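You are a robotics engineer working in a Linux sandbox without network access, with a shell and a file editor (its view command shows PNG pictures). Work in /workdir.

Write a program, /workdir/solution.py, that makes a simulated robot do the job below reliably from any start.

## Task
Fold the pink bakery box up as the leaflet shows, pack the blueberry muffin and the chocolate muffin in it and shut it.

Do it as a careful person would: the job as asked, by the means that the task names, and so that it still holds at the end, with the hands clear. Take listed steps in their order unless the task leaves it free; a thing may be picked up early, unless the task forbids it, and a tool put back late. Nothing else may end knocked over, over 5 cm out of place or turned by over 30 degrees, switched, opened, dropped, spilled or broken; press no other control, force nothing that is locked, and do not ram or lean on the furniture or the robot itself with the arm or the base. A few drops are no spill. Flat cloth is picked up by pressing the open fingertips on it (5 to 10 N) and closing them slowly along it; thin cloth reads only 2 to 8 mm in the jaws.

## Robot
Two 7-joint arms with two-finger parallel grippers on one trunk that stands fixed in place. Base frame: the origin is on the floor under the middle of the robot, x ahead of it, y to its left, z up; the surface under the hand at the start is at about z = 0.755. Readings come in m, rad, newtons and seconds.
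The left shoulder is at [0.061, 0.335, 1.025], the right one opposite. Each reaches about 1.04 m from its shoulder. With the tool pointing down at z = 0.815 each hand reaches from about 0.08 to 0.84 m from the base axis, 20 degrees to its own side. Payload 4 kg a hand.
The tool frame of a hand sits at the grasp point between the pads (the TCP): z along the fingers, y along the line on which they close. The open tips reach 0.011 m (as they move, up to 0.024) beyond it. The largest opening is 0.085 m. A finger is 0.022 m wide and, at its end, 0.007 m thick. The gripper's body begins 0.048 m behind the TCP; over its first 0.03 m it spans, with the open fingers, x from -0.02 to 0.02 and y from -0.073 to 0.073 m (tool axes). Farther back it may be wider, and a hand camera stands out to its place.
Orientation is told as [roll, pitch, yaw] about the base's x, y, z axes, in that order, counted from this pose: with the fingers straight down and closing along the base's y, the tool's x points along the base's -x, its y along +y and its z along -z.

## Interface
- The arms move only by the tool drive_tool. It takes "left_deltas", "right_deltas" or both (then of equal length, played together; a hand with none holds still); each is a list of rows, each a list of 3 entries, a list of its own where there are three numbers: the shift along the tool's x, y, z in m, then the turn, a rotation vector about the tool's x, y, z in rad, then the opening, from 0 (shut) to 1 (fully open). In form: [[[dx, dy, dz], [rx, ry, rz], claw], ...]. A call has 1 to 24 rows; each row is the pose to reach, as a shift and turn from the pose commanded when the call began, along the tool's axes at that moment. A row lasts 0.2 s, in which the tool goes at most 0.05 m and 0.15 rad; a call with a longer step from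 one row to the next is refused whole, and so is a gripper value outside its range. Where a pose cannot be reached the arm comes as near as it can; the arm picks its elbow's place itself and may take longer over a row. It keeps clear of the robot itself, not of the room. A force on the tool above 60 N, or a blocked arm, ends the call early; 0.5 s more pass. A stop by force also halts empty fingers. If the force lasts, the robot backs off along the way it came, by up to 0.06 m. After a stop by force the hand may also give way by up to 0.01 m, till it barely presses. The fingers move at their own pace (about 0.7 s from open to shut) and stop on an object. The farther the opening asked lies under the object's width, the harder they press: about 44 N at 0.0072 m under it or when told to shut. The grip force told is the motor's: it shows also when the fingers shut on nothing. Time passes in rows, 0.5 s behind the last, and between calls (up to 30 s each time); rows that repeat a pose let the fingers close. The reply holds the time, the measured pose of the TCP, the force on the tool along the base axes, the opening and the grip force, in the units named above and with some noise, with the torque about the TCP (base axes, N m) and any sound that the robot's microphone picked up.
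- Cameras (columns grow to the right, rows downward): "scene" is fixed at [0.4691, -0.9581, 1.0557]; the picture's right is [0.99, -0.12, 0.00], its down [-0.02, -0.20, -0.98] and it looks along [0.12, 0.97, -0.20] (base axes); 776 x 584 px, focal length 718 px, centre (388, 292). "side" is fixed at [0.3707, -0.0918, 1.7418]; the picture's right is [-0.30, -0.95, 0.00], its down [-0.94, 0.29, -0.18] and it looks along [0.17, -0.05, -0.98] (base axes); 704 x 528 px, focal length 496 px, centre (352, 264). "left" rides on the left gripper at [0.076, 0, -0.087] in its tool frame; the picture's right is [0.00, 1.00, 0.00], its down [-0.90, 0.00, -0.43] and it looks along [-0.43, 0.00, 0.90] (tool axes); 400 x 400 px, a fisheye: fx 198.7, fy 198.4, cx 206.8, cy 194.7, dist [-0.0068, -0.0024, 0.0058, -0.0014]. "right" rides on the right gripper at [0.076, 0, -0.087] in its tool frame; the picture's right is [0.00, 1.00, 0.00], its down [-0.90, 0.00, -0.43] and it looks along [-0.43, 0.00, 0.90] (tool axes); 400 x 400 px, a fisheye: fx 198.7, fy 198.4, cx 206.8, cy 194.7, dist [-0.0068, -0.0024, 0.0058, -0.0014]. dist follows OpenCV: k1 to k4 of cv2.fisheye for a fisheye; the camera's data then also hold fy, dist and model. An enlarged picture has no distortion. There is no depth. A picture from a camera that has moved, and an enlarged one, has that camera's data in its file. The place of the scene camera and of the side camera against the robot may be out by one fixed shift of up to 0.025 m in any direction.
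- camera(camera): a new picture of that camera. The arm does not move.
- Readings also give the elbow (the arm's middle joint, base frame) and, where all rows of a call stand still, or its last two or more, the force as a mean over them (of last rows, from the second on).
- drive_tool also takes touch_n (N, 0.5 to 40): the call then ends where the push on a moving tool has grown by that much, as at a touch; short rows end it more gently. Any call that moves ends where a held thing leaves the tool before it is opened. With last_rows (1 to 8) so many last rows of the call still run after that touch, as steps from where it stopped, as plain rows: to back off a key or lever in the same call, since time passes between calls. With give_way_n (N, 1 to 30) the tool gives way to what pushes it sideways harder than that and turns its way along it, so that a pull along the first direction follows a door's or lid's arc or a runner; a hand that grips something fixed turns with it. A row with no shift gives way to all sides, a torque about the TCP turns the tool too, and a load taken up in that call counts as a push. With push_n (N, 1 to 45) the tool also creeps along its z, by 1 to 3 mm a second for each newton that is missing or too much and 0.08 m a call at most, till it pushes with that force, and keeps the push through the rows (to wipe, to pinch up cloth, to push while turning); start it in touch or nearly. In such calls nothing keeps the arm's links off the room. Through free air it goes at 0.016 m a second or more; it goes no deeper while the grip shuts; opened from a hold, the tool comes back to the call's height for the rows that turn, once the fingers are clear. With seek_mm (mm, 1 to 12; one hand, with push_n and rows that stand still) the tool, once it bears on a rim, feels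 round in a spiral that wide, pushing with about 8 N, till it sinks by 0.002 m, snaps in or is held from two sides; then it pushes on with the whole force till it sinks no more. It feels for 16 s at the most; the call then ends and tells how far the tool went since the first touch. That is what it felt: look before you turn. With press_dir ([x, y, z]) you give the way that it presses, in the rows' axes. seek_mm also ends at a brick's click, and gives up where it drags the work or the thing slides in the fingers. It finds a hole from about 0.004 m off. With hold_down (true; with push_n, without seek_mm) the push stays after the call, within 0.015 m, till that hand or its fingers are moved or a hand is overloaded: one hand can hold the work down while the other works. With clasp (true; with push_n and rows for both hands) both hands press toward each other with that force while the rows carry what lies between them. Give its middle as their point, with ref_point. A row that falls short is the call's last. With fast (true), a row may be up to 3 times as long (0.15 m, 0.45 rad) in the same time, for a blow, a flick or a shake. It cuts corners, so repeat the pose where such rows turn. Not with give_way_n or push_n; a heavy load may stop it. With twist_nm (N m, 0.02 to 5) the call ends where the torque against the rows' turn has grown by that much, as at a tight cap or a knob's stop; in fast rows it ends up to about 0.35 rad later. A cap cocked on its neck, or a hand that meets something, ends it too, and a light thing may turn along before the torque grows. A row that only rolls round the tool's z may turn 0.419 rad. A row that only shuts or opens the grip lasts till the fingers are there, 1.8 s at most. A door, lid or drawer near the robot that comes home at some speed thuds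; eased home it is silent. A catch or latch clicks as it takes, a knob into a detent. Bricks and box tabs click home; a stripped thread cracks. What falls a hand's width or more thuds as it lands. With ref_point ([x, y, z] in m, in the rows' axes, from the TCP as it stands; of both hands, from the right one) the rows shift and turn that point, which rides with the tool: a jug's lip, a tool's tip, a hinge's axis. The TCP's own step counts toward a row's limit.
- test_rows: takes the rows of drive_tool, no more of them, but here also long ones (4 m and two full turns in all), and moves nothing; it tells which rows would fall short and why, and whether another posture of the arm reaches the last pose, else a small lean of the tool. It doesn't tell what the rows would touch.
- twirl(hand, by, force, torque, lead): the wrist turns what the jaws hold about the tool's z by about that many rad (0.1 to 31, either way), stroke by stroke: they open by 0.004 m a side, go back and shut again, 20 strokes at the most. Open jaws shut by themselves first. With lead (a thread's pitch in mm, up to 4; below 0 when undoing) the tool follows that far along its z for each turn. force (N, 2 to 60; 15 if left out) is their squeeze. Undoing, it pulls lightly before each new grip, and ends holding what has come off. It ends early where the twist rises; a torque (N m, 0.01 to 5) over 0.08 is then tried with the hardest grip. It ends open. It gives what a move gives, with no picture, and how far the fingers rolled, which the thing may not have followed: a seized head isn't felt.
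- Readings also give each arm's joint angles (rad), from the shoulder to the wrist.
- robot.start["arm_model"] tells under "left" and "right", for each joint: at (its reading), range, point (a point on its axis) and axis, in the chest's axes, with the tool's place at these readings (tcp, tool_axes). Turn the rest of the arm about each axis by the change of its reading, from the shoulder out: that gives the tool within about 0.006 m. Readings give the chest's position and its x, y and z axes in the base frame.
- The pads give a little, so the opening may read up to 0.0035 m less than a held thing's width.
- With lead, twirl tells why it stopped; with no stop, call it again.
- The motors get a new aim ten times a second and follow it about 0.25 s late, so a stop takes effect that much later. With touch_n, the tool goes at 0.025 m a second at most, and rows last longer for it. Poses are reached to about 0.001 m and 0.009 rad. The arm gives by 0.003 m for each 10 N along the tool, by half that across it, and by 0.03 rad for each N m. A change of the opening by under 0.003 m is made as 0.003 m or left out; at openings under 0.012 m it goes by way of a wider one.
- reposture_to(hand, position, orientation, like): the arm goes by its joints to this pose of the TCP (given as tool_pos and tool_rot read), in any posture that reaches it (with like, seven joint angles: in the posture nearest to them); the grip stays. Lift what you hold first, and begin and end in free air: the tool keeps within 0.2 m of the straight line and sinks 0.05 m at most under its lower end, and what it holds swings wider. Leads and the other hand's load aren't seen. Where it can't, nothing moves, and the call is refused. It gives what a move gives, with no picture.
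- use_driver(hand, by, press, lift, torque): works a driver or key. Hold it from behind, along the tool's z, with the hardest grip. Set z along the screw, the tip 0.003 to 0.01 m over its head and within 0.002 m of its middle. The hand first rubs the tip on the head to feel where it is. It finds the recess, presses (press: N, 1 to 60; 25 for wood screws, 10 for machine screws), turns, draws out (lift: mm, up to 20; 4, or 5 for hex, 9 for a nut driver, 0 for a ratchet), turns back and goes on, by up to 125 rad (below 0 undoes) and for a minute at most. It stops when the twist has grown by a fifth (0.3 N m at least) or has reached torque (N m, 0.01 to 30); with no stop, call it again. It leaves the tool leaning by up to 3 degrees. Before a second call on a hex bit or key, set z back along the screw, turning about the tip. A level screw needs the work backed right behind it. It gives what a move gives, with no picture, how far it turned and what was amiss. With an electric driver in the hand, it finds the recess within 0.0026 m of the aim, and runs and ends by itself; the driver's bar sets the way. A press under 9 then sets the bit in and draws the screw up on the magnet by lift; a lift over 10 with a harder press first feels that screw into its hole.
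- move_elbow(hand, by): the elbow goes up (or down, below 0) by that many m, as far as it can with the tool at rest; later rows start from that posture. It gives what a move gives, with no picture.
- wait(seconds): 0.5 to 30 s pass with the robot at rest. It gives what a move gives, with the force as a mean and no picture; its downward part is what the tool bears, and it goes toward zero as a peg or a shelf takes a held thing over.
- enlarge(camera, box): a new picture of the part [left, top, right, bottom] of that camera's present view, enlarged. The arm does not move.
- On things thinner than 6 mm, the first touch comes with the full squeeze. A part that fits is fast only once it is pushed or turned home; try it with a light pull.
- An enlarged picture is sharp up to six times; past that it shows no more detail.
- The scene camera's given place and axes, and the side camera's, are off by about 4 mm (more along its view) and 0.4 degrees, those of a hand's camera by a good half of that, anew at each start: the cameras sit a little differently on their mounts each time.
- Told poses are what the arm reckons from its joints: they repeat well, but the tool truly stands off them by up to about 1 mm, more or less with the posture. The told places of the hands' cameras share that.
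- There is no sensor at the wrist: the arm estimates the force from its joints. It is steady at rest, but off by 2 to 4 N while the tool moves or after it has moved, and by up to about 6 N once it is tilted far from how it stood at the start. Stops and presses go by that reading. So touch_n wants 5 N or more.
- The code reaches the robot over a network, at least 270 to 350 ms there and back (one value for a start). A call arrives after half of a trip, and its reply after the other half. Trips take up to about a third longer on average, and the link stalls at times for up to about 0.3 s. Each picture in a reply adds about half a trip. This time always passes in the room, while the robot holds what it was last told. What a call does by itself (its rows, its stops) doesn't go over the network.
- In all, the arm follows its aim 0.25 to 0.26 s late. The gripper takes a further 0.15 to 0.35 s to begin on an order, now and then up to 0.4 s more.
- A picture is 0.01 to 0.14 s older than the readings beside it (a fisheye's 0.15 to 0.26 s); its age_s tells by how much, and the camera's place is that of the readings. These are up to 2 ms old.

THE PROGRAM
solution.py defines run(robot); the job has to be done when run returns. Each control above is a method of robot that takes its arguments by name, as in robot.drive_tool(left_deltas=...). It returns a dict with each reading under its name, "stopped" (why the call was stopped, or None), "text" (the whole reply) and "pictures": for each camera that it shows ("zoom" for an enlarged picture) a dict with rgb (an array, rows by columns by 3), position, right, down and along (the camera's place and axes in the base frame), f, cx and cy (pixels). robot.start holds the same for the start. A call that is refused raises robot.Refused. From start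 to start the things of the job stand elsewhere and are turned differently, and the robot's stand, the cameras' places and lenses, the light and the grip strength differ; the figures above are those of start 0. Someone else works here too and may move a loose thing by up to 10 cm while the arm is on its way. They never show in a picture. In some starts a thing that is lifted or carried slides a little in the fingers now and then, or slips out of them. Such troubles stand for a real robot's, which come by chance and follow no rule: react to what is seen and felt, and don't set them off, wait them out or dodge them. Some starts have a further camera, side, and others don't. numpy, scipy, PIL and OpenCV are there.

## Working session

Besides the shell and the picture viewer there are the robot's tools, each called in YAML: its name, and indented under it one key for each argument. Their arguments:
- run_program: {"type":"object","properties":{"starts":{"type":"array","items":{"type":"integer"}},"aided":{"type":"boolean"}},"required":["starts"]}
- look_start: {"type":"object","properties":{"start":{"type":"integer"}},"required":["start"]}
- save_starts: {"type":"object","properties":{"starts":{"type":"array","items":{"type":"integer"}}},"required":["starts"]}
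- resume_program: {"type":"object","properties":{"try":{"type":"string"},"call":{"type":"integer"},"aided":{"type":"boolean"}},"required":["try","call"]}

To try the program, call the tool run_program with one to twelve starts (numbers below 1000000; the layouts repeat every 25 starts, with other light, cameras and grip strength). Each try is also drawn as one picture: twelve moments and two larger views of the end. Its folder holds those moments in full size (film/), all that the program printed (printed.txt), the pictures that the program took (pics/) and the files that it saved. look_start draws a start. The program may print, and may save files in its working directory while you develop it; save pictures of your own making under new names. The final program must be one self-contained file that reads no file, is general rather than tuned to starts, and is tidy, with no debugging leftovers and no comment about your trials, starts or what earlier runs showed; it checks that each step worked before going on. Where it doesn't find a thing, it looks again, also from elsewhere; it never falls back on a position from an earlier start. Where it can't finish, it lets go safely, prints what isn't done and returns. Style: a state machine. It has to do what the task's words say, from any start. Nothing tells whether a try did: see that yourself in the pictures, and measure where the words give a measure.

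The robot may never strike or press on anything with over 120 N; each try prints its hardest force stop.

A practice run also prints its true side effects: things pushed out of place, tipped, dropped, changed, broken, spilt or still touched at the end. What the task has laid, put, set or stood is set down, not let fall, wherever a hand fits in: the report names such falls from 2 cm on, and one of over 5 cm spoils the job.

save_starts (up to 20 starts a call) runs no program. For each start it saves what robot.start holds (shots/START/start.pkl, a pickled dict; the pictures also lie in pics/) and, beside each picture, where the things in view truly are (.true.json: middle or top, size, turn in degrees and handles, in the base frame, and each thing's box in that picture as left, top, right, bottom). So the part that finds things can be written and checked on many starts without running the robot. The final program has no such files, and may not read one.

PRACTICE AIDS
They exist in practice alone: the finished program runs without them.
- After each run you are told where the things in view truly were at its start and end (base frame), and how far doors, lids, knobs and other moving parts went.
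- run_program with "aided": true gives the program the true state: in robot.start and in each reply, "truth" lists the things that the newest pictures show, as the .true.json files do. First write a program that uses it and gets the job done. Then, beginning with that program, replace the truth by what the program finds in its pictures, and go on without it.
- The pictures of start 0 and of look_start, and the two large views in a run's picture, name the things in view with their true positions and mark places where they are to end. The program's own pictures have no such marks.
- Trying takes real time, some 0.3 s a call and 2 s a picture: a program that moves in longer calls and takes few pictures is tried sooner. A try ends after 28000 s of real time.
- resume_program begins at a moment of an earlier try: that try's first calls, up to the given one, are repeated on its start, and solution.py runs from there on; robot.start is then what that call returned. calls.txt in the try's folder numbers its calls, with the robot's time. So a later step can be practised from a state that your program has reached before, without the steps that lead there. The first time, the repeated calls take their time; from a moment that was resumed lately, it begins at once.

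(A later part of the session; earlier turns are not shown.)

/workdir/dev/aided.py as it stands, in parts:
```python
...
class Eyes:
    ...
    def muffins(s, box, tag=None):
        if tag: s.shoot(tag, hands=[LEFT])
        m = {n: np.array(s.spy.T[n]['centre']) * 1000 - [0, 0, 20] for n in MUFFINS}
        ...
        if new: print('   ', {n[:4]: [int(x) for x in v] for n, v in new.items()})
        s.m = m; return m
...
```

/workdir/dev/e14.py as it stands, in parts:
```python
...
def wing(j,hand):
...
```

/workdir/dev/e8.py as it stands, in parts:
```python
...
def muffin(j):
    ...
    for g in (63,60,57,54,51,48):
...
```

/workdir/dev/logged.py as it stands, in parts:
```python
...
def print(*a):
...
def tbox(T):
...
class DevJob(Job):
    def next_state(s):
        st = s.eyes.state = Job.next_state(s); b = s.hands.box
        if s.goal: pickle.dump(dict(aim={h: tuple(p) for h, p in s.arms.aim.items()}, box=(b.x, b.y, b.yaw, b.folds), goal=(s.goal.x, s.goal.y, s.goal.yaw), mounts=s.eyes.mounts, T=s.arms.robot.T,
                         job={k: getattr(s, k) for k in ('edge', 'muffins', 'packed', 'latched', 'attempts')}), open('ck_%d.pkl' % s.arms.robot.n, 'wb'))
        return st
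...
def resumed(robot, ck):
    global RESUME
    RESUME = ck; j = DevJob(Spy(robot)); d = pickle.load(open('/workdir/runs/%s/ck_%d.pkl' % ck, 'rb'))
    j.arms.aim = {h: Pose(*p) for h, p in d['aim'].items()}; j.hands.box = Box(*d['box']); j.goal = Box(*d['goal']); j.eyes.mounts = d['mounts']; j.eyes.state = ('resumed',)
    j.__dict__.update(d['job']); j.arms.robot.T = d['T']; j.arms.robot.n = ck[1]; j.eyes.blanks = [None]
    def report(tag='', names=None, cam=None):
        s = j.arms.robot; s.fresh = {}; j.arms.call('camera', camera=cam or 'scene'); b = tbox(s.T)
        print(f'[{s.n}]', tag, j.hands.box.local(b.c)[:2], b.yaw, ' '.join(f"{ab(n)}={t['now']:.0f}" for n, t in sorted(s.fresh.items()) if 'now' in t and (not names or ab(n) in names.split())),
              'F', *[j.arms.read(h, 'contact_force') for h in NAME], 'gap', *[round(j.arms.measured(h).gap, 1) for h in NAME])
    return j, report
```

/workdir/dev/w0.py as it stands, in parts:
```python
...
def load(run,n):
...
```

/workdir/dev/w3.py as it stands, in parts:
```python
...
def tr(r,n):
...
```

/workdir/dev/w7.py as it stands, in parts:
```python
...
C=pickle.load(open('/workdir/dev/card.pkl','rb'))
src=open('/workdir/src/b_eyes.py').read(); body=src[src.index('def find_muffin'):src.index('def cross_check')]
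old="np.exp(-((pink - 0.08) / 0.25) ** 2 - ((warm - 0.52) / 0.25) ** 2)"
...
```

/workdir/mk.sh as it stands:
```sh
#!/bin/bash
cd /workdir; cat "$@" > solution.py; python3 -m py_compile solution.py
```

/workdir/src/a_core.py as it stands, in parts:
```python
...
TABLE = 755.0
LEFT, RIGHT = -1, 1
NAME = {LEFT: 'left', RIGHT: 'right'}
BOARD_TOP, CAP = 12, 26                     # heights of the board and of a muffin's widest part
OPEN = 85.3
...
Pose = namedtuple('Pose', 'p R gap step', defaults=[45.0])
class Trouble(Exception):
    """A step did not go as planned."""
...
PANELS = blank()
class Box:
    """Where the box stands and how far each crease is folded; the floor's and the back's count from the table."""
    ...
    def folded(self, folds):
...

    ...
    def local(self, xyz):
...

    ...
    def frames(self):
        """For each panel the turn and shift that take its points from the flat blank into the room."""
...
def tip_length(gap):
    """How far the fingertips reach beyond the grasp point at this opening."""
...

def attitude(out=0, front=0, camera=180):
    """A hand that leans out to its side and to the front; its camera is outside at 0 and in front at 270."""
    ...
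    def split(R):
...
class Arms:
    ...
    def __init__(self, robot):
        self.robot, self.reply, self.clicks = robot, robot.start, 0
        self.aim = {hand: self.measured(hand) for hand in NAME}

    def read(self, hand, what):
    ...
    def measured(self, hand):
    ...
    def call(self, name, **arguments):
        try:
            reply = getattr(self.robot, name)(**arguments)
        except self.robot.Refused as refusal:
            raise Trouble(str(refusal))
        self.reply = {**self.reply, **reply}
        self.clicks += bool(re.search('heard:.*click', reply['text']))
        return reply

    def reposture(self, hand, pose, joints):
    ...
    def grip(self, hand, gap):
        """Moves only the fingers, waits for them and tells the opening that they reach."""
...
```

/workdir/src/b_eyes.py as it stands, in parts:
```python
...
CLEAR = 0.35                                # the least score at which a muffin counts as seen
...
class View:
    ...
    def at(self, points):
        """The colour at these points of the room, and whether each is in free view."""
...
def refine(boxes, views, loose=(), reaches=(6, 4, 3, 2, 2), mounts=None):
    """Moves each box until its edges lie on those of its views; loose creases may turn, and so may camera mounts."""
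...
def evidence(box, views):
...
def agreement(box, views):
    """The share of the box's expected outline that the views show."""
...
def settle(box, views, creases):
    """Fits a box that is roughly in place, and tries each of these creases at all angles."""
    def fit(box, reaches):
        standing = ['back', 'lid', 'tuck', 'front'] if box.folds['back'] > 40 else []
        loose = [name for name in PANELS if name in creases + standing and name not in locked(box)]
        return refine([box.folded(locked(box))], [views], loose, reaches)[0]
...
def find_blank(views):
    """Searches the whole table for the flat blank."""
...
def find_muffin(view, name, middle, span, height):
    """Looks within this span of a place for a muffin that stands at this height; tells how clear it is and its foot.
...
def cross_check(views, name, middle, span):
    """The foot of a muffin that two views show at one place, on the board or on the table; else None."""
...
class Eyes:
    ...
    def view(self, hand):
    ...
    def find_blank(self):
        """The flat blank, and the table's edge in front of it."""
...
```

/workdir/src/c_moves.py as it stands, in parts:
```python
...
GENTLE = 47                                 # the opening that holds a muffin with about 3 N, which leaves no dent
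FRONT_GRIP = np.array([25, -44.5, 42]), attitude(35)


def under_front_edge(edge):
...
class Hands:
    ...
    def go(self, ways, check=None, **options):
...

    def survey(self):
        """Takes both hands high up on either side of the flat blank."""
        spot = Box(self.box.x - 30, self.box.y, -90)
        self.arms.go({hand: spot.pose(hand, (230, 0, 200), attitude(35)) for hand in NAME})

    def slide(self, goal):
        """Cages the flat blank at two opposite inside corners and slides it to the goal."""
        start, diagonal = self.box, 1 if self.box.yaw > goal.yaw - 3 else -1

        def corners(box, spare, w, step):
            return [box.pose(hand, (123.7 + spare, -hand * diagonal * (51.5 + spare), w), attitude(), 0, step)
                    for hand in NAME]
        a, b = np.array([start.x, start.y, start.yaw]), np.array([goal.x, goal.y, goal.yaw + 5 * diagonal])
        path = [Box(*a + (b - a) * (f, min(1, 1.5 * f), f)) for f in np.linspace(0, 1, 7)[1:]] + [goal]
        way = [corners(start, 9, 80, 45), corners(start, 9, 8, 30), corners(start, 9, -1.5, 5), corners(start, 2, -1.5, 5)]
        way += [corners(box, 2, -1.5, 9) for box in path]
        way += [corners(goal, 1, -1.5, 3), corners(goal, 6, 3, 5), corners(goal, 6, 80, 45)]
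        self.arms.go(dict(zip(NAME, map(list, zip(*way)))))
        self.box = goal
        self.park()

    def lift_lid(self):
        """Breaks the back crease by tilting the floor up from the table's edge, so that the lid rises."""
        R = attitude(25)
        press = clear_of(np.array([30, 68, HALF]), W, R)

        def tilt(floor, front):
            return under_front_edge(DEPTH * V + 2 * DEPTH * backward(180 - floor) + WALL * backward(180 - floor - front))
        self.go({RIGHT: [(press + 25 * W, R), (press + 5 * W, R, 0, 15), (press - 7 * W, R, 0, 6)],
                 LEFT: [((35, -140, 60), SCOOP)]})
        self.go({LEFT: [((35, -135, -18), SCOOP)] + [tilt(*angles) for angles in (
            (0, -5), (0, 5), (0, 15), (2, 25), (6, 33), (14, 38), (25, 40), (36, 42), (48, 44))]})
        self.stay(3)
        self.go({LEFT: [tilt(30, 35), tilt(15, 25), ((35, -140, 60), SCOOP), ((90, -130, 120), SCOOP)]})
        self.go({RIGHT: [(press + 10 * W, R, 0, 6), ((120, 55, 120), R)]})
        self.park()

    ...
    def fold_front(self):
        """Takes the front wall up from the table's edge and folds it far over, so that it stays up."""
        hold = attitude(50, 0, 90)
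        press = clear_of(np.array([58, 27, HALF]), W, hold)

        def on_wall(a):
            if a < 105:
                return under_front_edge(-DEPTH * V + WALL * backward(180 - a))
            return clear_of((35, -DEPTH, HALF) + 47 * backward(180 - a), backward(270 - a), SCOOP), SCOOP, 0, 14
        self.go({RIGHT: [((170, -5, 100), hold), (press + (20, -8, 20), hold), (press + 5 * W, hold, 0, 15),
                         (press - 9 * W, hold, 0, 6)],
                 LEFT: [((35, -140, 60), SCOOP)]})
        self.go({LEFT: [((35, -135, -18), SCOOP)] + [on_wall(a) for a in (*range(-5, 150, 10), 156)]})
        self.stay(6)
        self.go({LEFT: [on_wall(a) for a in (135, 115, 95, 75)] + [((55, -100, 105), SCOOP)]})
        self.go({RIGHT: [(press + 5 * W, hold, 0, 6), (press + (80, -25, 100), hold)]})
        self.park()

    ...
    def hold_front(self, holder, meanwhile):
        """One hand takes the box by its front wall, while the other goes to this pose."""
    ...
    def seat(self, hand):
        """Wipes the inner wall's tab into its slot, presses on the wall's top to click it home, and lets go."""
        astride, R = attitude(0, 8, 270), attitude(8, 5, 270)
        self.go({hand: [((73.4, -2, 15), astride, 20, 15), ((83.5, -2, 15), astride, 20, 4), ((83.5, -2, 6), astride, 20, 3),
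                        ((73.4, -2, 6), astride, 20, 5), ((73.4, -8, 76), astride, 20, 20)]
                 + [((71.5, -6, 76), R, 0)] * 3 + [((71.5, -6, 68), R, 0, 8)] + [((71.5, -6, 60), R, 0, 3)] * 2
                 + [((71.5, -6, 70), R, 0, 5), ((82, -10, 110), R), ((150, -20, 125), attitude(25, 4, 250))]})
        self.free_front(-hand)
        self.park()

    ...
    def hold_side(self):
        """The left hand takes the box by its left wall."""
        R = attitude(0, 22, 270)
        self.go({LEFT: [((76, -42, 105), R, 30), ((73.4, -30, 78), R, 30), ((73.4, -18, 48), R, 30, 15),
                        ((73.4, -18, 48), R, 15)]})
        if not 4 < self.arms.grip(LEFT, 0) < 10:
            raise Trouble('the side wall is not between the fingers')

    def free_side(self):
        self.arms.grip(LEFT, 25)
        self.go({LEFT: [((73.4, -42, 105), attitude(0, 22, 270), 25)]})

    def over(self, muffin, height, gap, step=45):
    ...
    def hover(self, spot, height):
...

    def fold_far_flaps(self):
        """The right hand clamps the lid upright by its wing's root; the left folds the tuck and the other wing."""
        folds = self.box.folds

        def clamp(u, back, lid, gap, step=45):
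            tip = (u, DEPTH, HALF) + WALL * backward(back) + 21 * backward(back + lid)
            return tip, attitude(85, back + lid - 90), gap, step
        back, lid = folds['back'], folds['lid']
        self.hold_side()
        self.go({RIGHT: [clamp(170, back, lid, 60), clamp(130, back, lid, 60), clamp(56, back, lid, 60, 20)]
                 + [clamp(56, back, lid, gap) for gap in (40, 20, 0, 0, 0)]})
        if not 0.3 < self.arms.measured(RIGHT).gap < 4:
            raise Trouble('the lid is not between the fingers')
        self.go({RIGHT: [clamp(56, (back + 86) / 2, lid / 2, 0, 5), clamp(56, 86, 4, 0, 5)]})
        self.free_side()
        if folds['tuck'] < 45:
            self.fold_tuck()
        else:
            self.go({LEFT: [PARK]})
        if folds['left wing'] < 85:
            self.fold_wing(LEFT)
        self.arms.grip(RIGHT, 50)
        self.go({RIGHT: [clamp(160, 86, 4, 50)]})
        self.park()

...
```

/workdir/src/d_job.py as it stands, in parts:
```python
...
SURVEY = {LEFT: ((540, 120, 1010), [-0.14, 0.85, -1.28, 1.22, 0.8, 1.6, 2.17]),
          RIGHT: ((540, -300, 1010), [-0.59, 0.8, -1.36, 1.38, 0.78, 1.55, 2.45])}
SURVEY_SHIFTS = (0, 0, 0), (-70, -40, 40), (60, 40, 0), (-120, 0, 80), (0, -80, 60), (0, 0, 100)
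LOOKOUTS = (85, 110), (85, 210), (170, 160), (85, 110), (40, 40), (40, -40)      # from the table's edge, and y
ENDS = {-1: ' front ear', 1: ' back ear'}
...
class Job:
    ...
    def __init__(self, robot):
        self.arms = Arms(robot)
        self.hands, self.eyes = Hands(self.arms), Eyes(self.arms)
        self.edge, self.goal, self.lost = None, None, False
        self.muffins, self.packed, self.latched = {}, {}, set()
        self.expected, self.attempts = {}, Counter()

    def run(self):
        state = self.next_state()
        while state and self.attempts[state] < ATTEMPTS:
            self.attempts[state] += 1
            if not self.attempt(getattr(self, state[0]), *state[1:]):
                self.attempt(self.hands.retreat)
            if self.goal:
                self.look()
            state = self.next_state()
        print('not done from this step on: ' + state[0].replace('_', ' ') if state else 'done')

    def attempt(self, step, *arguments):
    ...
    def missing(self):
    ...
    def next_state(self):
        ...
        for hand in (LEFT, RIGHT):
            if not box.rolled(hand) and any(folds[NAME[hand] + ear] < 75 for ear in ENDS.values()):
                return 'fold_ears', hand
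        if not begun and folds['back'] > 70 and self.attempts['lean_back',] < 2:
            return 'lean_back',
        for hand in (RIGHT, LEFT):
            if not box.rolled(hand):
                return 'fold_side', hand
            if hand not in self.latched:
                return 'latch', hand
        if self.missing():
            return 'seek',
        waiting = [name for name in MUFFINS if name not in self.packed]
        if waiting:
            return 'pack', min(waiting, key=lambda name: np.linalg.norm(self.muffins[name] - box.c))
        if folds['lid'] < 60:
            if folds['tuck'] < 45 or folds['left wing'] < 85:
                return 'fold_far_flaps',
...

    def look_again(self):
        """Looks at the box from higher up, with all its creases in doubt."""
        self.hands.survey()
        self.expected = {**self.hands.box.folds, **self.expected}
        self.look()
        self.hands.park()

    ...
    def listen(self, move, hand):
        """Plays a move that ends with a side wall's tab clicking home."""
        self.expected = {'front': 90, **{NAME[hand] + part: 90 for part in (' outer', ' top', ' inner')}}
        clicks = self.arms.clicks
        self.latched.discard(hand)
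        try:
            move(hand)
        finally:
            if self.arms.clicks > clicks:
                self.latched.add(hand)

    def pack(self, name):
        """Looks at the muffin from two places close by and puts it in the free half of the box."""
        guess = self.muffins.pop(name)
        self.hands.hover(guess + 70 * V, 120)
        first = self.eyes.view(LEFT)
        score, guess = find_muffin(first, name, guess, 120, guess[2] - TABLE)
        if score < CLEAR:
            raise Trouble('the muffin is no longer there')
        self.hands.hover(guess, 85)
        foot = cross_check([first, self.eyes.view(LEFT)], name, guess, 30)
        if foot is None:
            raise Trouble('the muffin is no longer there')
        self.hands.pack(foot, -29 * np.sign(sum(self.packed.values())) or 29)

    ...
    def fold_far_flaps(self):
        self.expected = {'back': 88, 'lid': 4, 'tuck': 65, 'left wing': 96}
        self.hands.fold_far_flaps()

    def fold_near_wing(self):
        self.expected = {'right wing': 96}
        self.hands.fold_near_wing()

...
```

View /workdir/pics/m.png

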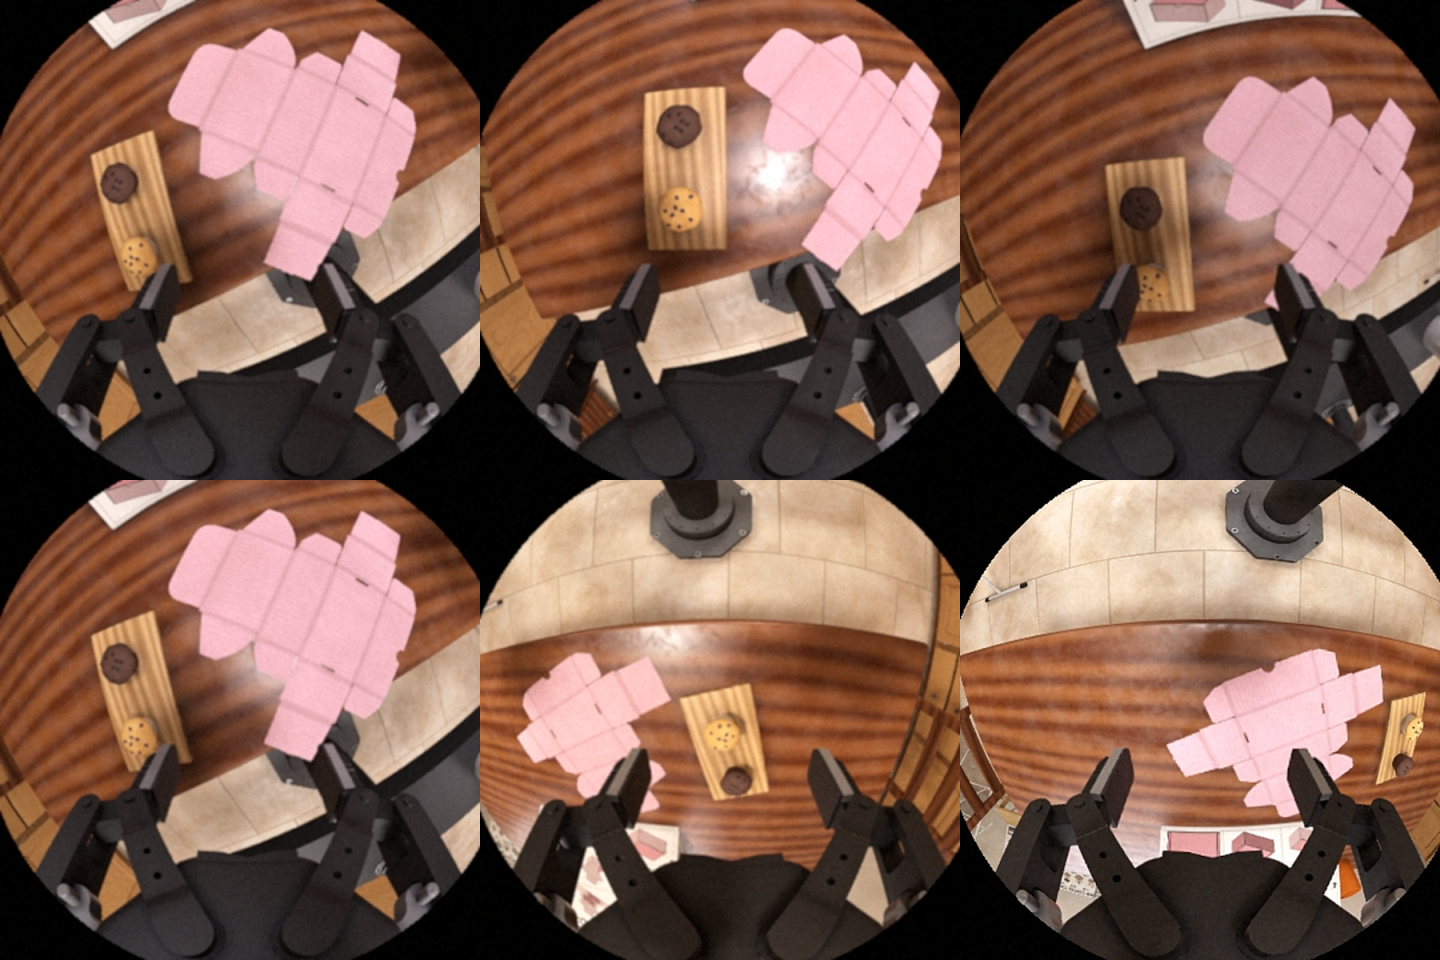

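```bash
cd /workdir; grep -E 'TXT|fold_far' runs/061_start57/log.txt | cut -c1-230 | head -8; awk '$1>=34 && $1<=42' runs/061_start57/joints.txt | sed 's/^\([0-9]*\) \(\[[^]]*\] \)\{4\}/\1 /'; echo; grep -E 'TXT|pull|survey|place|latch|side|far' runs/061_start52/log.txt | cut -c1-170;  echo; grep -E 'TXT|far' runs/061_start63/log.txt | cut -c1-170
cat > dev/w8.py <<'E'
exec(open('/workdir/dev/w3.py').read().split("\nif __name__")[0])
def ab(n): return ''.join(w[0] for w in n.split()) if ' ' in n else n[:3]
for a in sys.argv[1:]:
    r,n=a.split(':'); d,vs=tr(r,int(n)); box=Box(*d['prior']); ex=d['expected']
    creases=[name for name in PANELS if name in ex and 'top' not in name]
    for g in (box.folded(ex),box):
        b=settle(g,vs,creases); print(a,np.array([b.x,b.y,b.yaw]),' '.join(f'{ab(k)}={b.folds[k]:.0f}' for k in ex),'ev',round(evidence(b,vs),1),'ag',round(agreement(b,vs),2))
    b=refine([box.folded(ex)],[vs],['back','lid','tuck'],(8,6,4,3,2,2))[0]; print('   as expected',np.array([b.x,b.y,b.yaw]),round(evidence(b,vs),1))
E
python3 dev/w8.py 061_start54:105 061_start54:123 061_start54:159 061_start54:88
```

```text
  TXT 84 ['heard: click']
  TXT 101 ['heard: click']
  TXT 158 ['left hand out of reach, approached as far as the arm can: row 20 (row 20: joint 4 at its end (1 is at the shoulder); short by 0.008 m and 0.017 rad)']
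fold_far_flaps: a hand fell short
[163] t=446 fold_far_flaps [ 573.5 -207.5  -96.9] [1.4 1.3] ag=0.99 bac=89 lid=6 tuc=0 lw=0 (3s)
  TXT 170 ['left hand out of reach, approached as far as the arm can: row 20 (row 20: joint 4 at its end (1 is at the shoulder); short by 0.007 m and 0.017 rad)']
fold_far_flaps: a hand fell short
[175] t=479 fold_far_flaps [ 574.9 -209.   -96.3] [1.4 1.6] ag=0.99 bac=89 lid=6 tuc=1 lw=0 (2s)
35 [-0.5, -1.6, -0.6] [-6.2, 1.5, 14.8] W 0.0 23.4 0.0 25.1
36 [-3.0, -2.2, 5.4] [-1.6, 4.1, 12.8] W 0.0 23.3 0.0 25.4
38 [0.2, -4.0, 0.8] [-1.8, 3.8, 13.3] W 0.0 24.0 0.0 25.4
39 [0.0, -2.8, 0.4] [-0.3, 1.0, 0.9] W 0.0 23.6 0.0 25.5
40 [-0.9, -5.2, -0.4] [-1.8, 0.7, 0.1] W 0.0 23.5 0.0 25.2

[11] t=18 survey [ 542.2  -97.5 -107.9] [0.  1.9] ag=0.91  (0s)
[17] t=32 pull_free [ 523.3 -138.6 -109.1] [-68.4  14.3] ag=0.94  (4s)
[23] t=48 pull_free [ 506.4 -174.4 -109.3] [-25.    4.9] ag=0.98  (0s)
[28] t=59 pull_free [ 498.  -192.1 -109.1] [-5.3  1.2] ag=0.99  (0s)
[34] t=74 place [ 463.8 -264.2  -89.2] [-2.8  4.9] ag=0.97  (0s)
[106] t=314 fold_side 1 [ 470.1 -261.   -91.8] [0.1 0.1] ag=0.80 fro=90 bac=65 tuc=62 rfe=89 rbe=89 ro=89 rt=89 ri=89 (2s)
[115] t=340 latch 1 [ 471.2 -260.9  -91.9] [-0.1  1.1] ag=0.83 fro=90 bac=67 lid=6 tuc=66 ro=89 rt=89 ri=89 (2s)
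  TXT 118 ['heard: click']
[124] t=366 latch 1 [ 471.7 -260.9  -91.4] [-0.   0.6] ag=0.81 fro=90 lid=8 tuc=64 ro=89 rt=89 ri=89 (2s)
  TXT 135 ['heard: click']
[141] t=416 fold_side -1 [ 471.8 -261.4  -91.4] [0.5 0.1] ag=0.81 fro=90 lfe=89 lbe=89 lo=89 lt=89 li=89 (2s)
[198] t=535 fold_far_flaps [ 477.9 -258.3  -93.7] [-0.8 -0.1] ag=0.98 bac=89 lid=6 tuc=3 lw=96 (3s)
[213] t=576 fold_far_flaps [ 481.1 -259.4  -92.4] [0.9 3.2] ag=1.00 bac=90 lid=5 tuc=66 lw=95 (2s)
  TXT 226 ['stopped in row 6 (left hand): the held thing left the tool; the commanded pose is now the measured one']

  TXT 85 ['heard: click']
  TXT 102 ['heard: click']
  TXT 115 ['stopped in row 6 (left hand): the held thing left the tool; the commanded pose is now the measured one']
  TXT 116 ['stopped in row 1 (left hand): the held thing left the tool; the commanded pose is now the measured one']
  TXT 138 ['stopped in row 6 (left hand): the held thing left the tool; the commanded pose is now the measured one']
[169] t=484 fold_far_flaps [ 420.3 -288.6  -94.1] [-1.6  2.6] ag=0.98 bac=89 lid=6 tuc=1 lw=95 (3s)
[184] t=526 fold_far_flaps [ 421.9 -288.3  -93.1] [-0.4  1.6] ag=1.00 bac=89 lid=5 tuc=67 lw=94 (2s)
061_start54:105 [ 418.6 -231.5  -91.5] fro=90 lo=89 lt=89 li=89 ev 247.6 ag 0.99
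061_start54:105 [ 418.5 -231.6  -91.5] fro=90 lo=94 lt=0 li=76 ev 252.8 ag 0.99
   as expected [ 418.2 -231.4  -91.5] 252.1
061_start54:123 [ 419.2 -231.3  -91.2] fro=90 lo=89 lt=89 li=89 ev 248.3 ag 0.99
061_start54:123 [ 419.1 -231.2  -91.2] fro=90 lo=93 lt=0 li=77 ev 255.1 ag 0.99
   as expected [ 418.8 -231.3  -91.2] 249.8
061_start54:159 [ 420.9 -231.4  -90.9] fro=90 lo=89 lt=89 li=89 ev 245.7 ag 0.99
061_start54:159 [ 420.8 -231.5  -90.9] fro=90 lo=93 lt=0 li=78 ev 248.8 ag 0.99
   as expected [ 420.5 -231.4  -90.9] 250.4
061_start54:88 [ 417.6 -231.3  -91.5] fro=90 ro=89 rt=89 ri=89 ev 258.3 ag 1.0
061_start54:88 [ 414.7 -230.8  -91.7] fro=93 ro=73 rt=0 ri=-1 ev 251.8 ag 0.92
   as expected [ 417.2 -231.2  -91.5] 261.5
```

```bash
cd /workdir; python3 - <<'E'
import re,glob,numpy as np
np.set_printoptions(precision=1,suppress=True,linewidth=220)
for r in sorted(glob.glob('runs/059_*')+glob.glob('runs/061_*')):
    J={}
    for l in open(r+'/joints.txt'):
        n=int(l.split()[0]); a=[np.array(eval('['+x+']')) for x in re.findall(r'\[(.*?)\]',l)]
        J[n]=(a[4],a[5])
    L=[l for l in open(r+'/log.txt') if l.startswith('[')]
    for p,l in zip(L,L[1:]):
        if 'fold_front' in l:
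            n=int(p[1:p.index(']')]); ks=[k for k in range(n+1,n+6) if k in J][:3]
            A=[np.array(x.split(),float) for x in re.findall(r'\[([^\]]*)\]',p)[1:2]+re.findall(r'\[([^\]]*)\]',l)[1:3]]
            print(r[9:],A[0][:2],'shift',A[2],round(A[1][2]-A[0][2],1),'hold',*[J[k][1] for k in ks[:2]],'L',J[ks[1]][0],re.search(r'fro=\d+',l)[0], L[-1].split(']')[1].split('[')[1][:14])
E
```

```text
start11 [ 415.1 -188.2] shift [-1.3  3.8] -2.4 hold [-1.2 -5.  15.2] [ 1.3 -3.8 14.6] L [-8.5  2.5  8.6] fro=89  433.9 -186.4 
start12 [ 414.9 -189.4] shift [-1.3  3.4] -2.2 hold [ 0.1 -3.1 16.8] [ 1.5 -1.9 16.5] L [-4.2  1.1  5.5] fro=88  426.7 -185.7 
start14 [ 409.6 -196.7] shift [-1.5  3. ] -2.0 hold [-1.6 -2.7 18.6] [ 1.  -0.3 17.6] L [-8.   3.5 10.8] fro=89  422.2 -191.7 
start16 [ 417.  -190.1] shift [-1.9  3.9] -2.8 hold [-0.3 -2.5 19.3] [ 1.4 -1.5 18.7] L [-8.1  2.6  7.1] fro=89  434.5 -191.  
start17 [ 412.5 -248.6] shift [-1.6  4.7] -3.3 hold [-2.6  0.9 18.3] [-1.3  2.1 17.8] L [-4.7  1.3  7.7] fro=89  424.  -234.8 
start19 [ 467.7 -206.3] shift [-1.1  3.8] -2.8 hold [-1.7 -3.4 18.6] [ 1.  -1.3 18.8] L [-3.1  0.2  6. ] fro=89  475.1 -203.1 
start20 [ 417.9 -189. ] shift [-0.6  2.7] -1.7 hold [-0.6  0.8 17.9] [-0.1  1.  17.7] L [-5.7  2.5  8.4] fro=88  434.2 -187.3 
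start21 [ 467.8 -226.2] shift [-1.1  3.5] -3.2 hold [-1.6 -1.9 16. ] [-0.3 -0.4 15.6] L [-4.9  0.8  6.9] fro=88  480.5 -225.7 
start24 [ 413.2 -241.5] shift [-1.3  3. ] -2.0 hold [-1.2 -3.1 19.8] [ 0.1 -2.1 19. ] L [-5.3  1.8  6.9] fro=88  422.8 -239.4 
start26 [ 409.8 -189.9] shift [-0.6  2.4] -1.9 hold [-0.5 -1.2 19. ] [ 0.  -1.1 18.7] L [-7.2  0.8  7.2] fro=89  426.6 -184.2 
start50 [ 467.2 -290. ] shift [-1.1  4.3] -3.0 hold [-4.  -2.9 15.8] [-1.8 -1.8 15.1] L [-2.9  0.1  6.9] fro=88  477.  -287.3 
start51 [ 410.2 -187.5] shift [-1.7  3.5] -2.4 hold [-2.5 -0.4 18.3] [-0.9  0.3 17.5] L [-7.9  4.   9.6] fro=89  418.5 -184.5 
start52 [ 463.8 -263.1] shift [-2.2  4.9] -3.3 hold [-3.2 -1.4 17.5] [-1.6 -0.3 16.7] L [-5.5  1.7  7.6] fro=88  480.9 -258.1 
start54 [ 415.8 -232.1] shift [-1.2  3.1] -2.2 hold [-2.3 -5.6 15.7] [-0.8 -4.4 14.8] L [-8.2  2.8  8.8] fro=89  425.4 -231.2 
start57 [ 563.2 -211.4] shift [-3.6 11.5] -8.6 hold [-6.2  1.5 14.8] [-1.6  4.1 12.8] L [-3.  -2.2  5.4] fro=84  579.8 -213.4 
start59 [ 466.3 -189.2] shift [-1.4  3.4] -3.0 hold [ 1.3 -3.9 16.9] [ 2.4 -1.7 15.9] L [-5.7  2.7 10.4] fro=89  478.5 -186.9 
start60 [ 408.9 -191. ] shift [-1.   3.3] -1.9 hold [-1.8 -2.4 17.5] [-0.8 -1.3 17. ] L [-4.5  2.9  8. ] fro=89  421.  -189.8 
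start63 [ 409.6 -294.5] shift [-1.9  5.2] -3.7 hold [-3.5 -3.8 20.6] [-1.4 -2.3 19.6] L [-4.1  2.2  7.5] fro=88  423.1 -286.6 
start65 [ 466.2 -190.6] shift [-1.1  3.9] -2.8 hold [-3.  -2.4 18.7] [-1.2 -0.9 18.1] L [-9.   0.7 10.8] fro=88  481.9 -190.1 
start68 [ 417.5 -189.7] shift [-0.7  2.1] -1.7 hold [-0.4 -3.1 19.1] [ 0.5 -1.2 17.8] L [-4.8  2.2 10. ] fro=89  422.9 -188.1 
start72 [ 411.  -189.1] shift [-1.9  4.2] -2.9 hold [-4.  -3.9 16.2] [-1.1 -2.  15.5] L [-2.9  2.8  6.5] fro=89  425.2 -184.4 
```

```bash
cd /workdir; cat > dev/ed.py <<'E'
def sub(f,a,b):
    s=open(f).read(); assert s.count(a)==1,(f,a,s.count(a)); open(f,'w').write(s.replace(a,b))
A,B,C,D='src/a_core.py','src/b_eyes.py','src/c_moves.py','src/d_job.py'
E
python3 - <<'E'
exec(open('dev/ed.py').read())
sub(B,"standing = ['back', 'lid', 'tuck', 'front'] if","standing = ['back', 'lid', 'front'] if")
sub(D,"self.expected = {'right wing': 96}","self.expected = {'tuck': self.hands.box.folds['tuck'], 'right wing': 96}")
sub(D,"""        self.latched.discard(hand)
        try:
            move(hand)
        finally:
            if self.arms.clicks > clicks:
                self.latched.add(hand)
""","""        try:
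            move(hand)
        finally:
            if self.arms.clicks > clicks:
                self.latched.add(hand)
                self.hands.box, self.expected = self.hands.box.folded(self.expected), {}
""")
s=open(D).read()
a=s.index("    def survey(self):"); b=s.index("    def look_again(self):")
s=s[:a]+'''    def survey(self):
        """Finds the blank and the muffins, and picks a free place at the table's edge to work at."""
        shift = SURVEY_SHIFTS[self.attempts['survey',] - 1]
        for hand, (place, joints) in SURVEY.items():
            self.arms.reposture(hand, Pose(np.add(place, shift), attitude(), OPEN), joints)
        box, (self.edge, self.slope) = self.eyes.find_blank()
        self.search_table()
        beside_board = min(muffin[1] for muffin in self.muffins.values()) - 330
        self.hands.box, self.goal = box, self.at_edge(min(-190, beside_board), 715)
        self.hands.survey()

    def at_edge(self, y, reach):
        """The box square to the table's edge at this y, or as near to it as this reach of the left arm allows."""
        y = max(y, 300 - np.sqrt(reach ** 2 - (self.edge + 20) ** 2))
        return Box(self.edge + self.slope * y + 78, y, -90 - np.degrees(self.slope))

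    def view_from(self, spot, height):
        self.hands.hover(spot, height)
        return self.eyes.view(LEFT)

    def search_table(self):
        """Looks from one place after another; a muffin is found once a second look, aimed at it, agrees."""
        for ahead, y in LOOKOUTS:
            if not self.missing():
                return
            first = self.view_from(np.array([self.edge + ahead, y, TABLE]), 200)
            for name in self.missing():
                score, guess = find_muffin(first, name, (self.edge + 220, y), 200, BOARD_TOP)
                if score > CLEAR:
                    foot = cross_check([first, self.view_from(guess + (-50, 40, 0), 200)], name, guess, 40)
                    if foot is not None:
                        self.muffins[name] = foot
        if self.missing():
            raise Trouble('not in sight: ' + ', '.join(self.missing()))

'''+s[b:]
open(D,'w').write(s)
sub(D,"""        self.hands.hover(guess + 70 * V, 120)
        first = self.eyes.view(LEFT)
""","""        first = self.view_from(guess + 70 * V, 120)
""")
sub(D,"""        self.hands.hover(guess, 85)
        foot = cross_check([first, self.eyes.view(LEFT)], name, guess, 30)
""","""        foot = cross_check([first, self.view_from(guess, 85)], name, guess, 30)
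""")
sub(D,"LOOKOUTS = (85, 110), (85, 210), (170, 160), (85, 110), (40, 40), (40, -40) ","LOOKOUTS = (85, 200), (85, 100), (85, 290), (190, 150), (40, 30), (40, -40) ")
sub(D,"self.edge, self.goal, self.lost = None, None, False","self.edge, self.slope, self.goal, self.lost = None, None, None, False")
sub(D,"self.hands.fold_far_flaps()","self.hands.fold_far_flaps(self.at_edge(self.goal.y, 685))")
sub(C,'''    def fold_far_flaps(self):
        """The right hand clamps the lid upright by its wing's root; the left folds the tuck and the other wing."""
''','''    def fold_far_flaps(self, place):
        """With the box drawn to this place, the right hand clamps the lid; the left folds the tuck and its own wing."""
''')
sub(C,"""        self.hold_side()
        self.go({RIGHT: [clamp(170,""","""        self.hold_side()
        self.box = place.folded(folds)
        self.go({LEFT: [(*SIDE_GRIP, 0, 6)]})
        self.go({RIGHT: [clamp(170,""")
sub(C,"""        R = attitude(0, 22, 270)
        self.go({LEFT: [((76, -42, 105), R, 30), ((73.4, -30, 78), R, 30), ((73.4, -18, 48), R, 30, 15),
                        ((73.4, -18, 48), R, 15)]})
""","""        grip, R = SIDE_GRIP
        self.go({LEFT: [(grip + (2, -24, 57), R, 30), (grip + (0, -12, 30), R, 30), (grip, R, 30, 15), (grip, R, 15)]})
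""")
sub(C,"""        self.arms.grip(LEFT, 25)
        self.go({LEFT: [((73.4, -42, 105), attitude(0, 22, 270), 25)]})
""","""        grip, R = SIDE_GRIP
        self.arms.grip(LEFT, 25)
        self.go({LEFT: [(grip + (0, -24, 57), R, 25)]})
""")
sub(C,"FRONT_GRIP = np.array([25, -44.5, 42]), attitude(35)\n","FRONT_GRIP = np.array([25, -44.5, 42]), attitude(35)\nSIDE_GRIP = np.array([73.4, -18, 48]), attitude(0, 22, 270)\n")
sub(C,"(press - 9 * W, hold, 0, 6)","(press - 10.5 * W, hold, 0, 6)")
sub('dev/logged.py',"('edge', 'muffins'","('edge', 'slope', 'muffins'")
sub('dev/logged.py',"    j.__dict__.update(d['job']);","    j.slope = np.radians(-90 - j.goal.yaw); j.__dict__.update(d['job']);")
E
cat > dev/x7.py <<'E'
def run(robot):
    j, report = resumed(robot, ('061_start52', 106)); H = j.hands; A = j.arms; hand = RIGHT
    def rep(tag):
        s = A.robot; s.fresh = {}
        for c in ('right', 'left'): A.call('camera', camera=c)
        T = s.T; b = tbox(T); R, sh = b.frames()['right inner']
        print(tag, 'box', H.box.local(b.c)[:2], round(b.yaw - H.box.yaw, 1), *[f"{ab(n)}={b.folds[n]:.1f}" + '?' * (n not in s.fresh) for n in ('front', 'right outer', 'right top', 'right inner', 'right back ear', 'right front ear')], 'foot', b.local(R @ [203.2, 0, 0] + sh), 'tip', H.box.local(A.measured(hand).p + tip_length(A.aim[hand].gap) * A.aim[hand].R[:, 2]), 'F', *[A.read(h, 'contact_force') for h in NAME], A.clicks)
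    rep('start')
    astride, R = attitude(0, 8, 270), attitude(8, 5, 270)
    H.hold_front(-hand, ((150, -20, 125), attitude(25, 4, 250), 28)); rep('held')
    H.go({hand: [((75, -12, 100), astride, 28), ((73.4, -8, 76), astride, 28), ((73.4, -6, 45), astride, 28, 15)]})
    for way in ([((73.4, -2, 15), astride, 20, 15), ((83.5, -2, 15), astride, 20, 4)], [((83.5, -2, 6), astride, 20, 3)], [((73.4, -2, 6), astride, 20, 5)],
                [((73.4, -8, 76), astride, 20, 20)] + [((71.5, -6, 76), R, 0)] * 3 + [((71.5, -6, 68), R, 0, 8)], [((71.5, -6, 60), R, 0, 3)] * 2, [((71.5, -6, 58.5), R, 0, 3)] * 2, [((71.5, -6, 57), R, 0, 3)] * 2, [((71.5, -6, 70), R, 0, 5)]):
        H.go({hand: way}); rep(str(way[-1][0]))
E
./mk.sh src/a_core.py src/b_eyes.py src/c_moves.py src/d_job.py dev/logged.py dev/x7.py
```

```text
(no output)
```

resume_program:
  try: "061_start52"
  call: 106
  aided: true

```text
start 52: the program ran to its end; ended at 346 s after 30 calls; force stops 0; side effects: muffin box front is still touched; picture: runs/062_start52/film.png
truly, at the start (base frame, m): pink bakery box middle [0.542, -0.097, 0.756], turned -108.0 degrees; blueberry muffin middle [0.65, 0.065, 0.789], turned 179.0 degrees; pink bakery box inside top [0.546, -0.099, 0.757], turned -108.0 degrees; chocolate muffin middle [0.651, 0.165, 0.788], turned -141.0 degrees; pink bakery box right outer wall middle [0.509, -0.199, 0.756], turned to -0.0 degrees (shut 90.0, open 0.0); pink bakery box right wall top middle [0.498, -0.231, 0.756], turned to 0.0 degrees (shut 90.0, open 0.0); pink bakery box right back ear middle [0.582, -0.208, 0.756], turned to -0.0 degrees (shut 90.0, open 0.0); pink bakery box right inner wall middle [0.488, -0.262, 0.756], turned to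 0.0 degrees (shut 90.0, open 0.0); pink bakery box right front ear middle [0.444, -0.163, 0.756], turned to -0.0 degrees (shut 90.0, open 0.0); pink bakery box right lid wing middle [0.654, -0.229, 0.756], turned to 0.0 degrees (shut 90.0, open 0.0); pink bakery box back wall middle [0.613, -0.121, 0.756], turned to 0.1 degrees (shut 90.0, open 0.0); pink bakery box front wall middle [0.472, -0.075, 0.756], turned to -0.0 degrees (shut 90.0, open 0.0); pink bakery box lid middle [0.683, -0.143, 0.756], turned to 0.0 degrees (shut 90.0, open 0.0); pink bakery box left inner wall middle [0.596, 0.067, 0.756], turned to -0.1 degrees (shut 90.0, open 0.0); muffin board middle [0.65, 0.115, 0.762], turned -1.0 degrees; pink bakery box left wall top middle [0.585, 0.036, 0.756], turned to -0.1 degrees (shut 90.0, open 0.0)
truly, at the end (base frame, m): pink bakery box middle [0.469, -0.261, 0.756], turned -92.0 degrees; blueberry muffin middle [0.649, 0.065, 0.787], turned 179.0 degrees; pink bakery box inside top [0.473, -0.261, 0.757], turned -92.0 degrees; chocolate muffin middle [0.651, 0.165, 0.787], turned -141.0 degrees; pink bakery box right wall top middle [0.467, -0.335, 0.818], turned to 94.2 degrees (shut 90.0, open 0.0); pink bakery box front wall middle [0.426, -0.26, 0.787], turned to 90.0 degrees (shut 90.0, open 0.0); pink bakery box left front ear middle [0.447, -0.187, 0.785], turned to 89.8 degrees (shut 90.0, open 0.0); pink bakery box right inner wall middle [0.467, -0.332, 0.787], turned to 85.1 degrees (shut 90.0, open 0.0); pink bakery box right outer wall middle [0.467, -0.337, 0.787], turned to 89.6 degrees (shut 90.0, open 0.0); pink bakery box right front ear middle [0.442, -0.334, 0.785], turned to 89.3 degrees (shut 90.0, open 0.0); pink bakery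 box right back ear middle [0.506, -0.336, 0.79], turned to 89.4 degrees (shut 90.0, open 0.0); pink bakery box right lid wing middle [0.549, -0.354, 0.852], turned to 1.2 degrees (shut 90.0, open 0.0); pink bakery box left back ear middle [0.511, -0.189, 0.79], turned to 90.2 degrees (shut 90.0, open 0.0); pink bakery box left outer wall middle [0.473, -0.154, 0.756], turned to 0.4 degrees (shut 90.0, open 0.0); pink bakery box back wall middle [0.526, -0.263, 0.784], turned to 64.7 degrees (shut 90.0, open 0.0); pink bakery box lid middle [0.552, -0.264, 0.852], turned to 7.8 degrees (shut 90.0, open 0.0)
truly, parts that move: pink bakery box right outer wall turns from 90 (shut) to 0 (open) degrees: -0 at the start, -0 to 90.4 on the way, 89.6 at the end; pink bakery box right wall top turns from 90 (shut) to 0 (open) degrees: 0 at the start, 0 to 95.3 on the way, 94.2 at the end; pink bakery box right back ear turns from 90 (shut) to 0 (open) degrees: -0 at the start, -14.8 to 152.4 on the way, 89.4 at the end; pink bakery box right inner wall turns from 90 (shut) to 0 (open) degrees: 0 at the start, 0 to 107.7 on the way, 85.1 at the end; pink bakery box right front ear turns from 90 (shut) to 0 (open) degrees: -0 at the start, -27.6 to 154.7 on the way, 89.3 at the end; pink bakery box right lid wing turns from 90 (shut) to 0 (open) degrees: 0 at the start, 0 to 1.4 on the way, 1.2 at the end; pink bakery box back wall turns from 90 (shut) to 0 (open) degrees: 0.1 at the start, -0 to 145.3 on the way, 64.7 at the end; pink bakery box front wall turns from 90 (shut) to 0 (open) degrees: -0 at the start, -0 to 149.2 on the way, 90 at the end
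start box [ 0.1 -1.1] -0.2 fro=0.0? ro=89.6 rt=73.7 ri=104.1 rbe=89.4 rfe=89.4 foot [68.8  0.   3.6] tip [175.3 -25.2 125.3] F [-0.7 -1.4 -1.3] [-1.   0.3  1.4] 0
held box [ 0.1 -1.1] -0.2 fro=90.0 ro=89.6 rt=73.7 ri=104.1 rbe=89.4? rfe=89.4 foot [68.8  0.   3.6] tip [150.2 -20.1 124.9] F [-1.3 -0.8 -0.3] [-1.1 -1.   0.4] 0
(83.5, -2, 15) box [ 2.1 -1. ] -0.2 fro=89.9 ro=89.7 rt=76.4 ri=103.9 rbe=89.3 rfe=89.4 foot [71.4 -0.   3.3] tip [82.2 -2.3 15.2] F [ 0.1 -2.1 -1.1] [-1.1  3.3  0.9] 0
(83.5, -2, 6) box [ 1.1 -1. ] -0.2 fro=90.0 ro=89.6 rt=85.0 ri=95.4 rbe=89.2 rfe=89.3 foot [71.4 -0.   2.6] tip [82.3 -1.8  7.4] F [ 0.  -2.2 -1.3] [-0.8  2.3  3.8] 0
(73.4, -2, 6) box [ 0.1 -1.1] -0.2 fro=90.0 ro=89.6 rt=85.2 ri=94.1 rbe=89.2 rfe=89.3 foot [70.2  0.   2.6] tip [73.8 -2.   6.6] F [-0.4  0.4 -1.2] [-1.  -2.1  1.2] 0
(71.5, -6, 68) box [ 0.1 -1.1] -0.2 fro=90.0 ro=89.6 rt=85.2 ri=94.1 rbe=89.2 rfe=89.3 foot [70.2  0.   2.6] tip [71.3 -5.9 68. ] F [-0.7 -0.3 -1.3] [ 0.2 -0.5  2.7] 0
  TXT 125 ['heard: click']
(71.5, -6, 60) box [ 0.1 -1.1] -0.2 fro=90.0 ro=90.3 rt=88.6 ri=90.7 rbe=89.8 rfe=89.7 foot [70.2 -0.   2.2] tip [71.  -5.6 64.8] F [-0.3 -0.5 -1.3] [-3.3 -0.8 14. ] 1
(71.5, -6, 58.5) box [ 0.1 -1.1] -0.2 fro=90.0 ro=90.3 rt=92.8 ri=87.6 rbe=89.8 rfe=89.7 foot [71.3  0.   1.8] tip [70.9 -5.6 64.5] F [-0.2 -0.7 -1.2] [-3.  -0.5 16.4] 1
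(71.5, -6, 57) box [ 0.1 -1.1] -0.2 fro=90.0 ro=90.4 rt=95.3 ri=85.1 rbe=89.9 rfe=89.9 foot [71.3  0.   1.6] tip [70.8 -5.5 64.4] F [ 0.  -0.7 -1.2] [-3.5 -0.6 19. ] 1
(71.5, -6, 70) box [ 0.1 -1.1] -0.2 fro=90.0 ro=89.6 rt=94.2 ri=85.1 rbe=89.4 rfe=89.3 foot [70.2 -0.   1.8] tip [72.  -6.3 69.5] F [-0.5 -0.3 -1.1] [-0.8 -0.2  0.1] 1
```

```bash
cd /workdir; python3 - <<'E'
exec(open('dev/ed.py').read())
sub(A,"self.robot, self.reply, self.clicks = robot, robot.start, 0","self.robot, self.reply, self.clicked = robot, robot.start, False")
sub(A,"self.clicks += bool(","self.clicked |= bool(")
sub(C,"""                 + [((71.5, -6, 76), R, 0)] * 3 + [((71.5, -6, 68), R, 0, 8)] + [((71.5, -6, 60), R, 0, 3)] * 2
                 + [((71.5, -6, 70), R, 0, 5), ((82, -10, 110), R), ((150, -20, 125), attitude(25, 4, 250))]})
""","""                 + [((71.5, -6, 76), R, 0)] * 3 + [((71.5, -6, 68), R, 0, 8)]})
        for w in (60, 58.8, 57.6):
            self.go({hand: [((71.5, -6, w), R, 0, 3)] * 2})
            if self.arms.clicked:
                break
        self.go({hand: [((71.5, -6, 70), R, 0, 5), ((82, -10, 110), R), ((150, -20, 125), attitude(25, 4, 250))]})
""")
sub(C,"presses on the wall's top to click it home, and lets go","presses on the wall's top till it clicks home, and lets go")
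sub(D,"        clicks = self.arms.clicks\n","        self.arms.clicked = False\n")
sub(D,"if self.arms.clicks > clicks:","if self.arms.clicked:")
sub(D,"            if hand not in self.latched:\n","            if hand not in self.latched and self.attempts['latch', hand] < 3:\n")
sub(D,"""        print('not done from this step on: ' + state[0].replace('_', ' ') if state else 'done')
""","""        if state:
            print('not done from this step on:', state[0].replace('_', ' '))
        else:
            print('done' if len(self.latched) == 2 else "not done: a side wall's tab has not been heard to click home")
""")
E
./mk.sh src/a_core.py src/b_eyes.py src/c_moves.py src/d_job.py dev/logged.py
```

```text
(no output)
```

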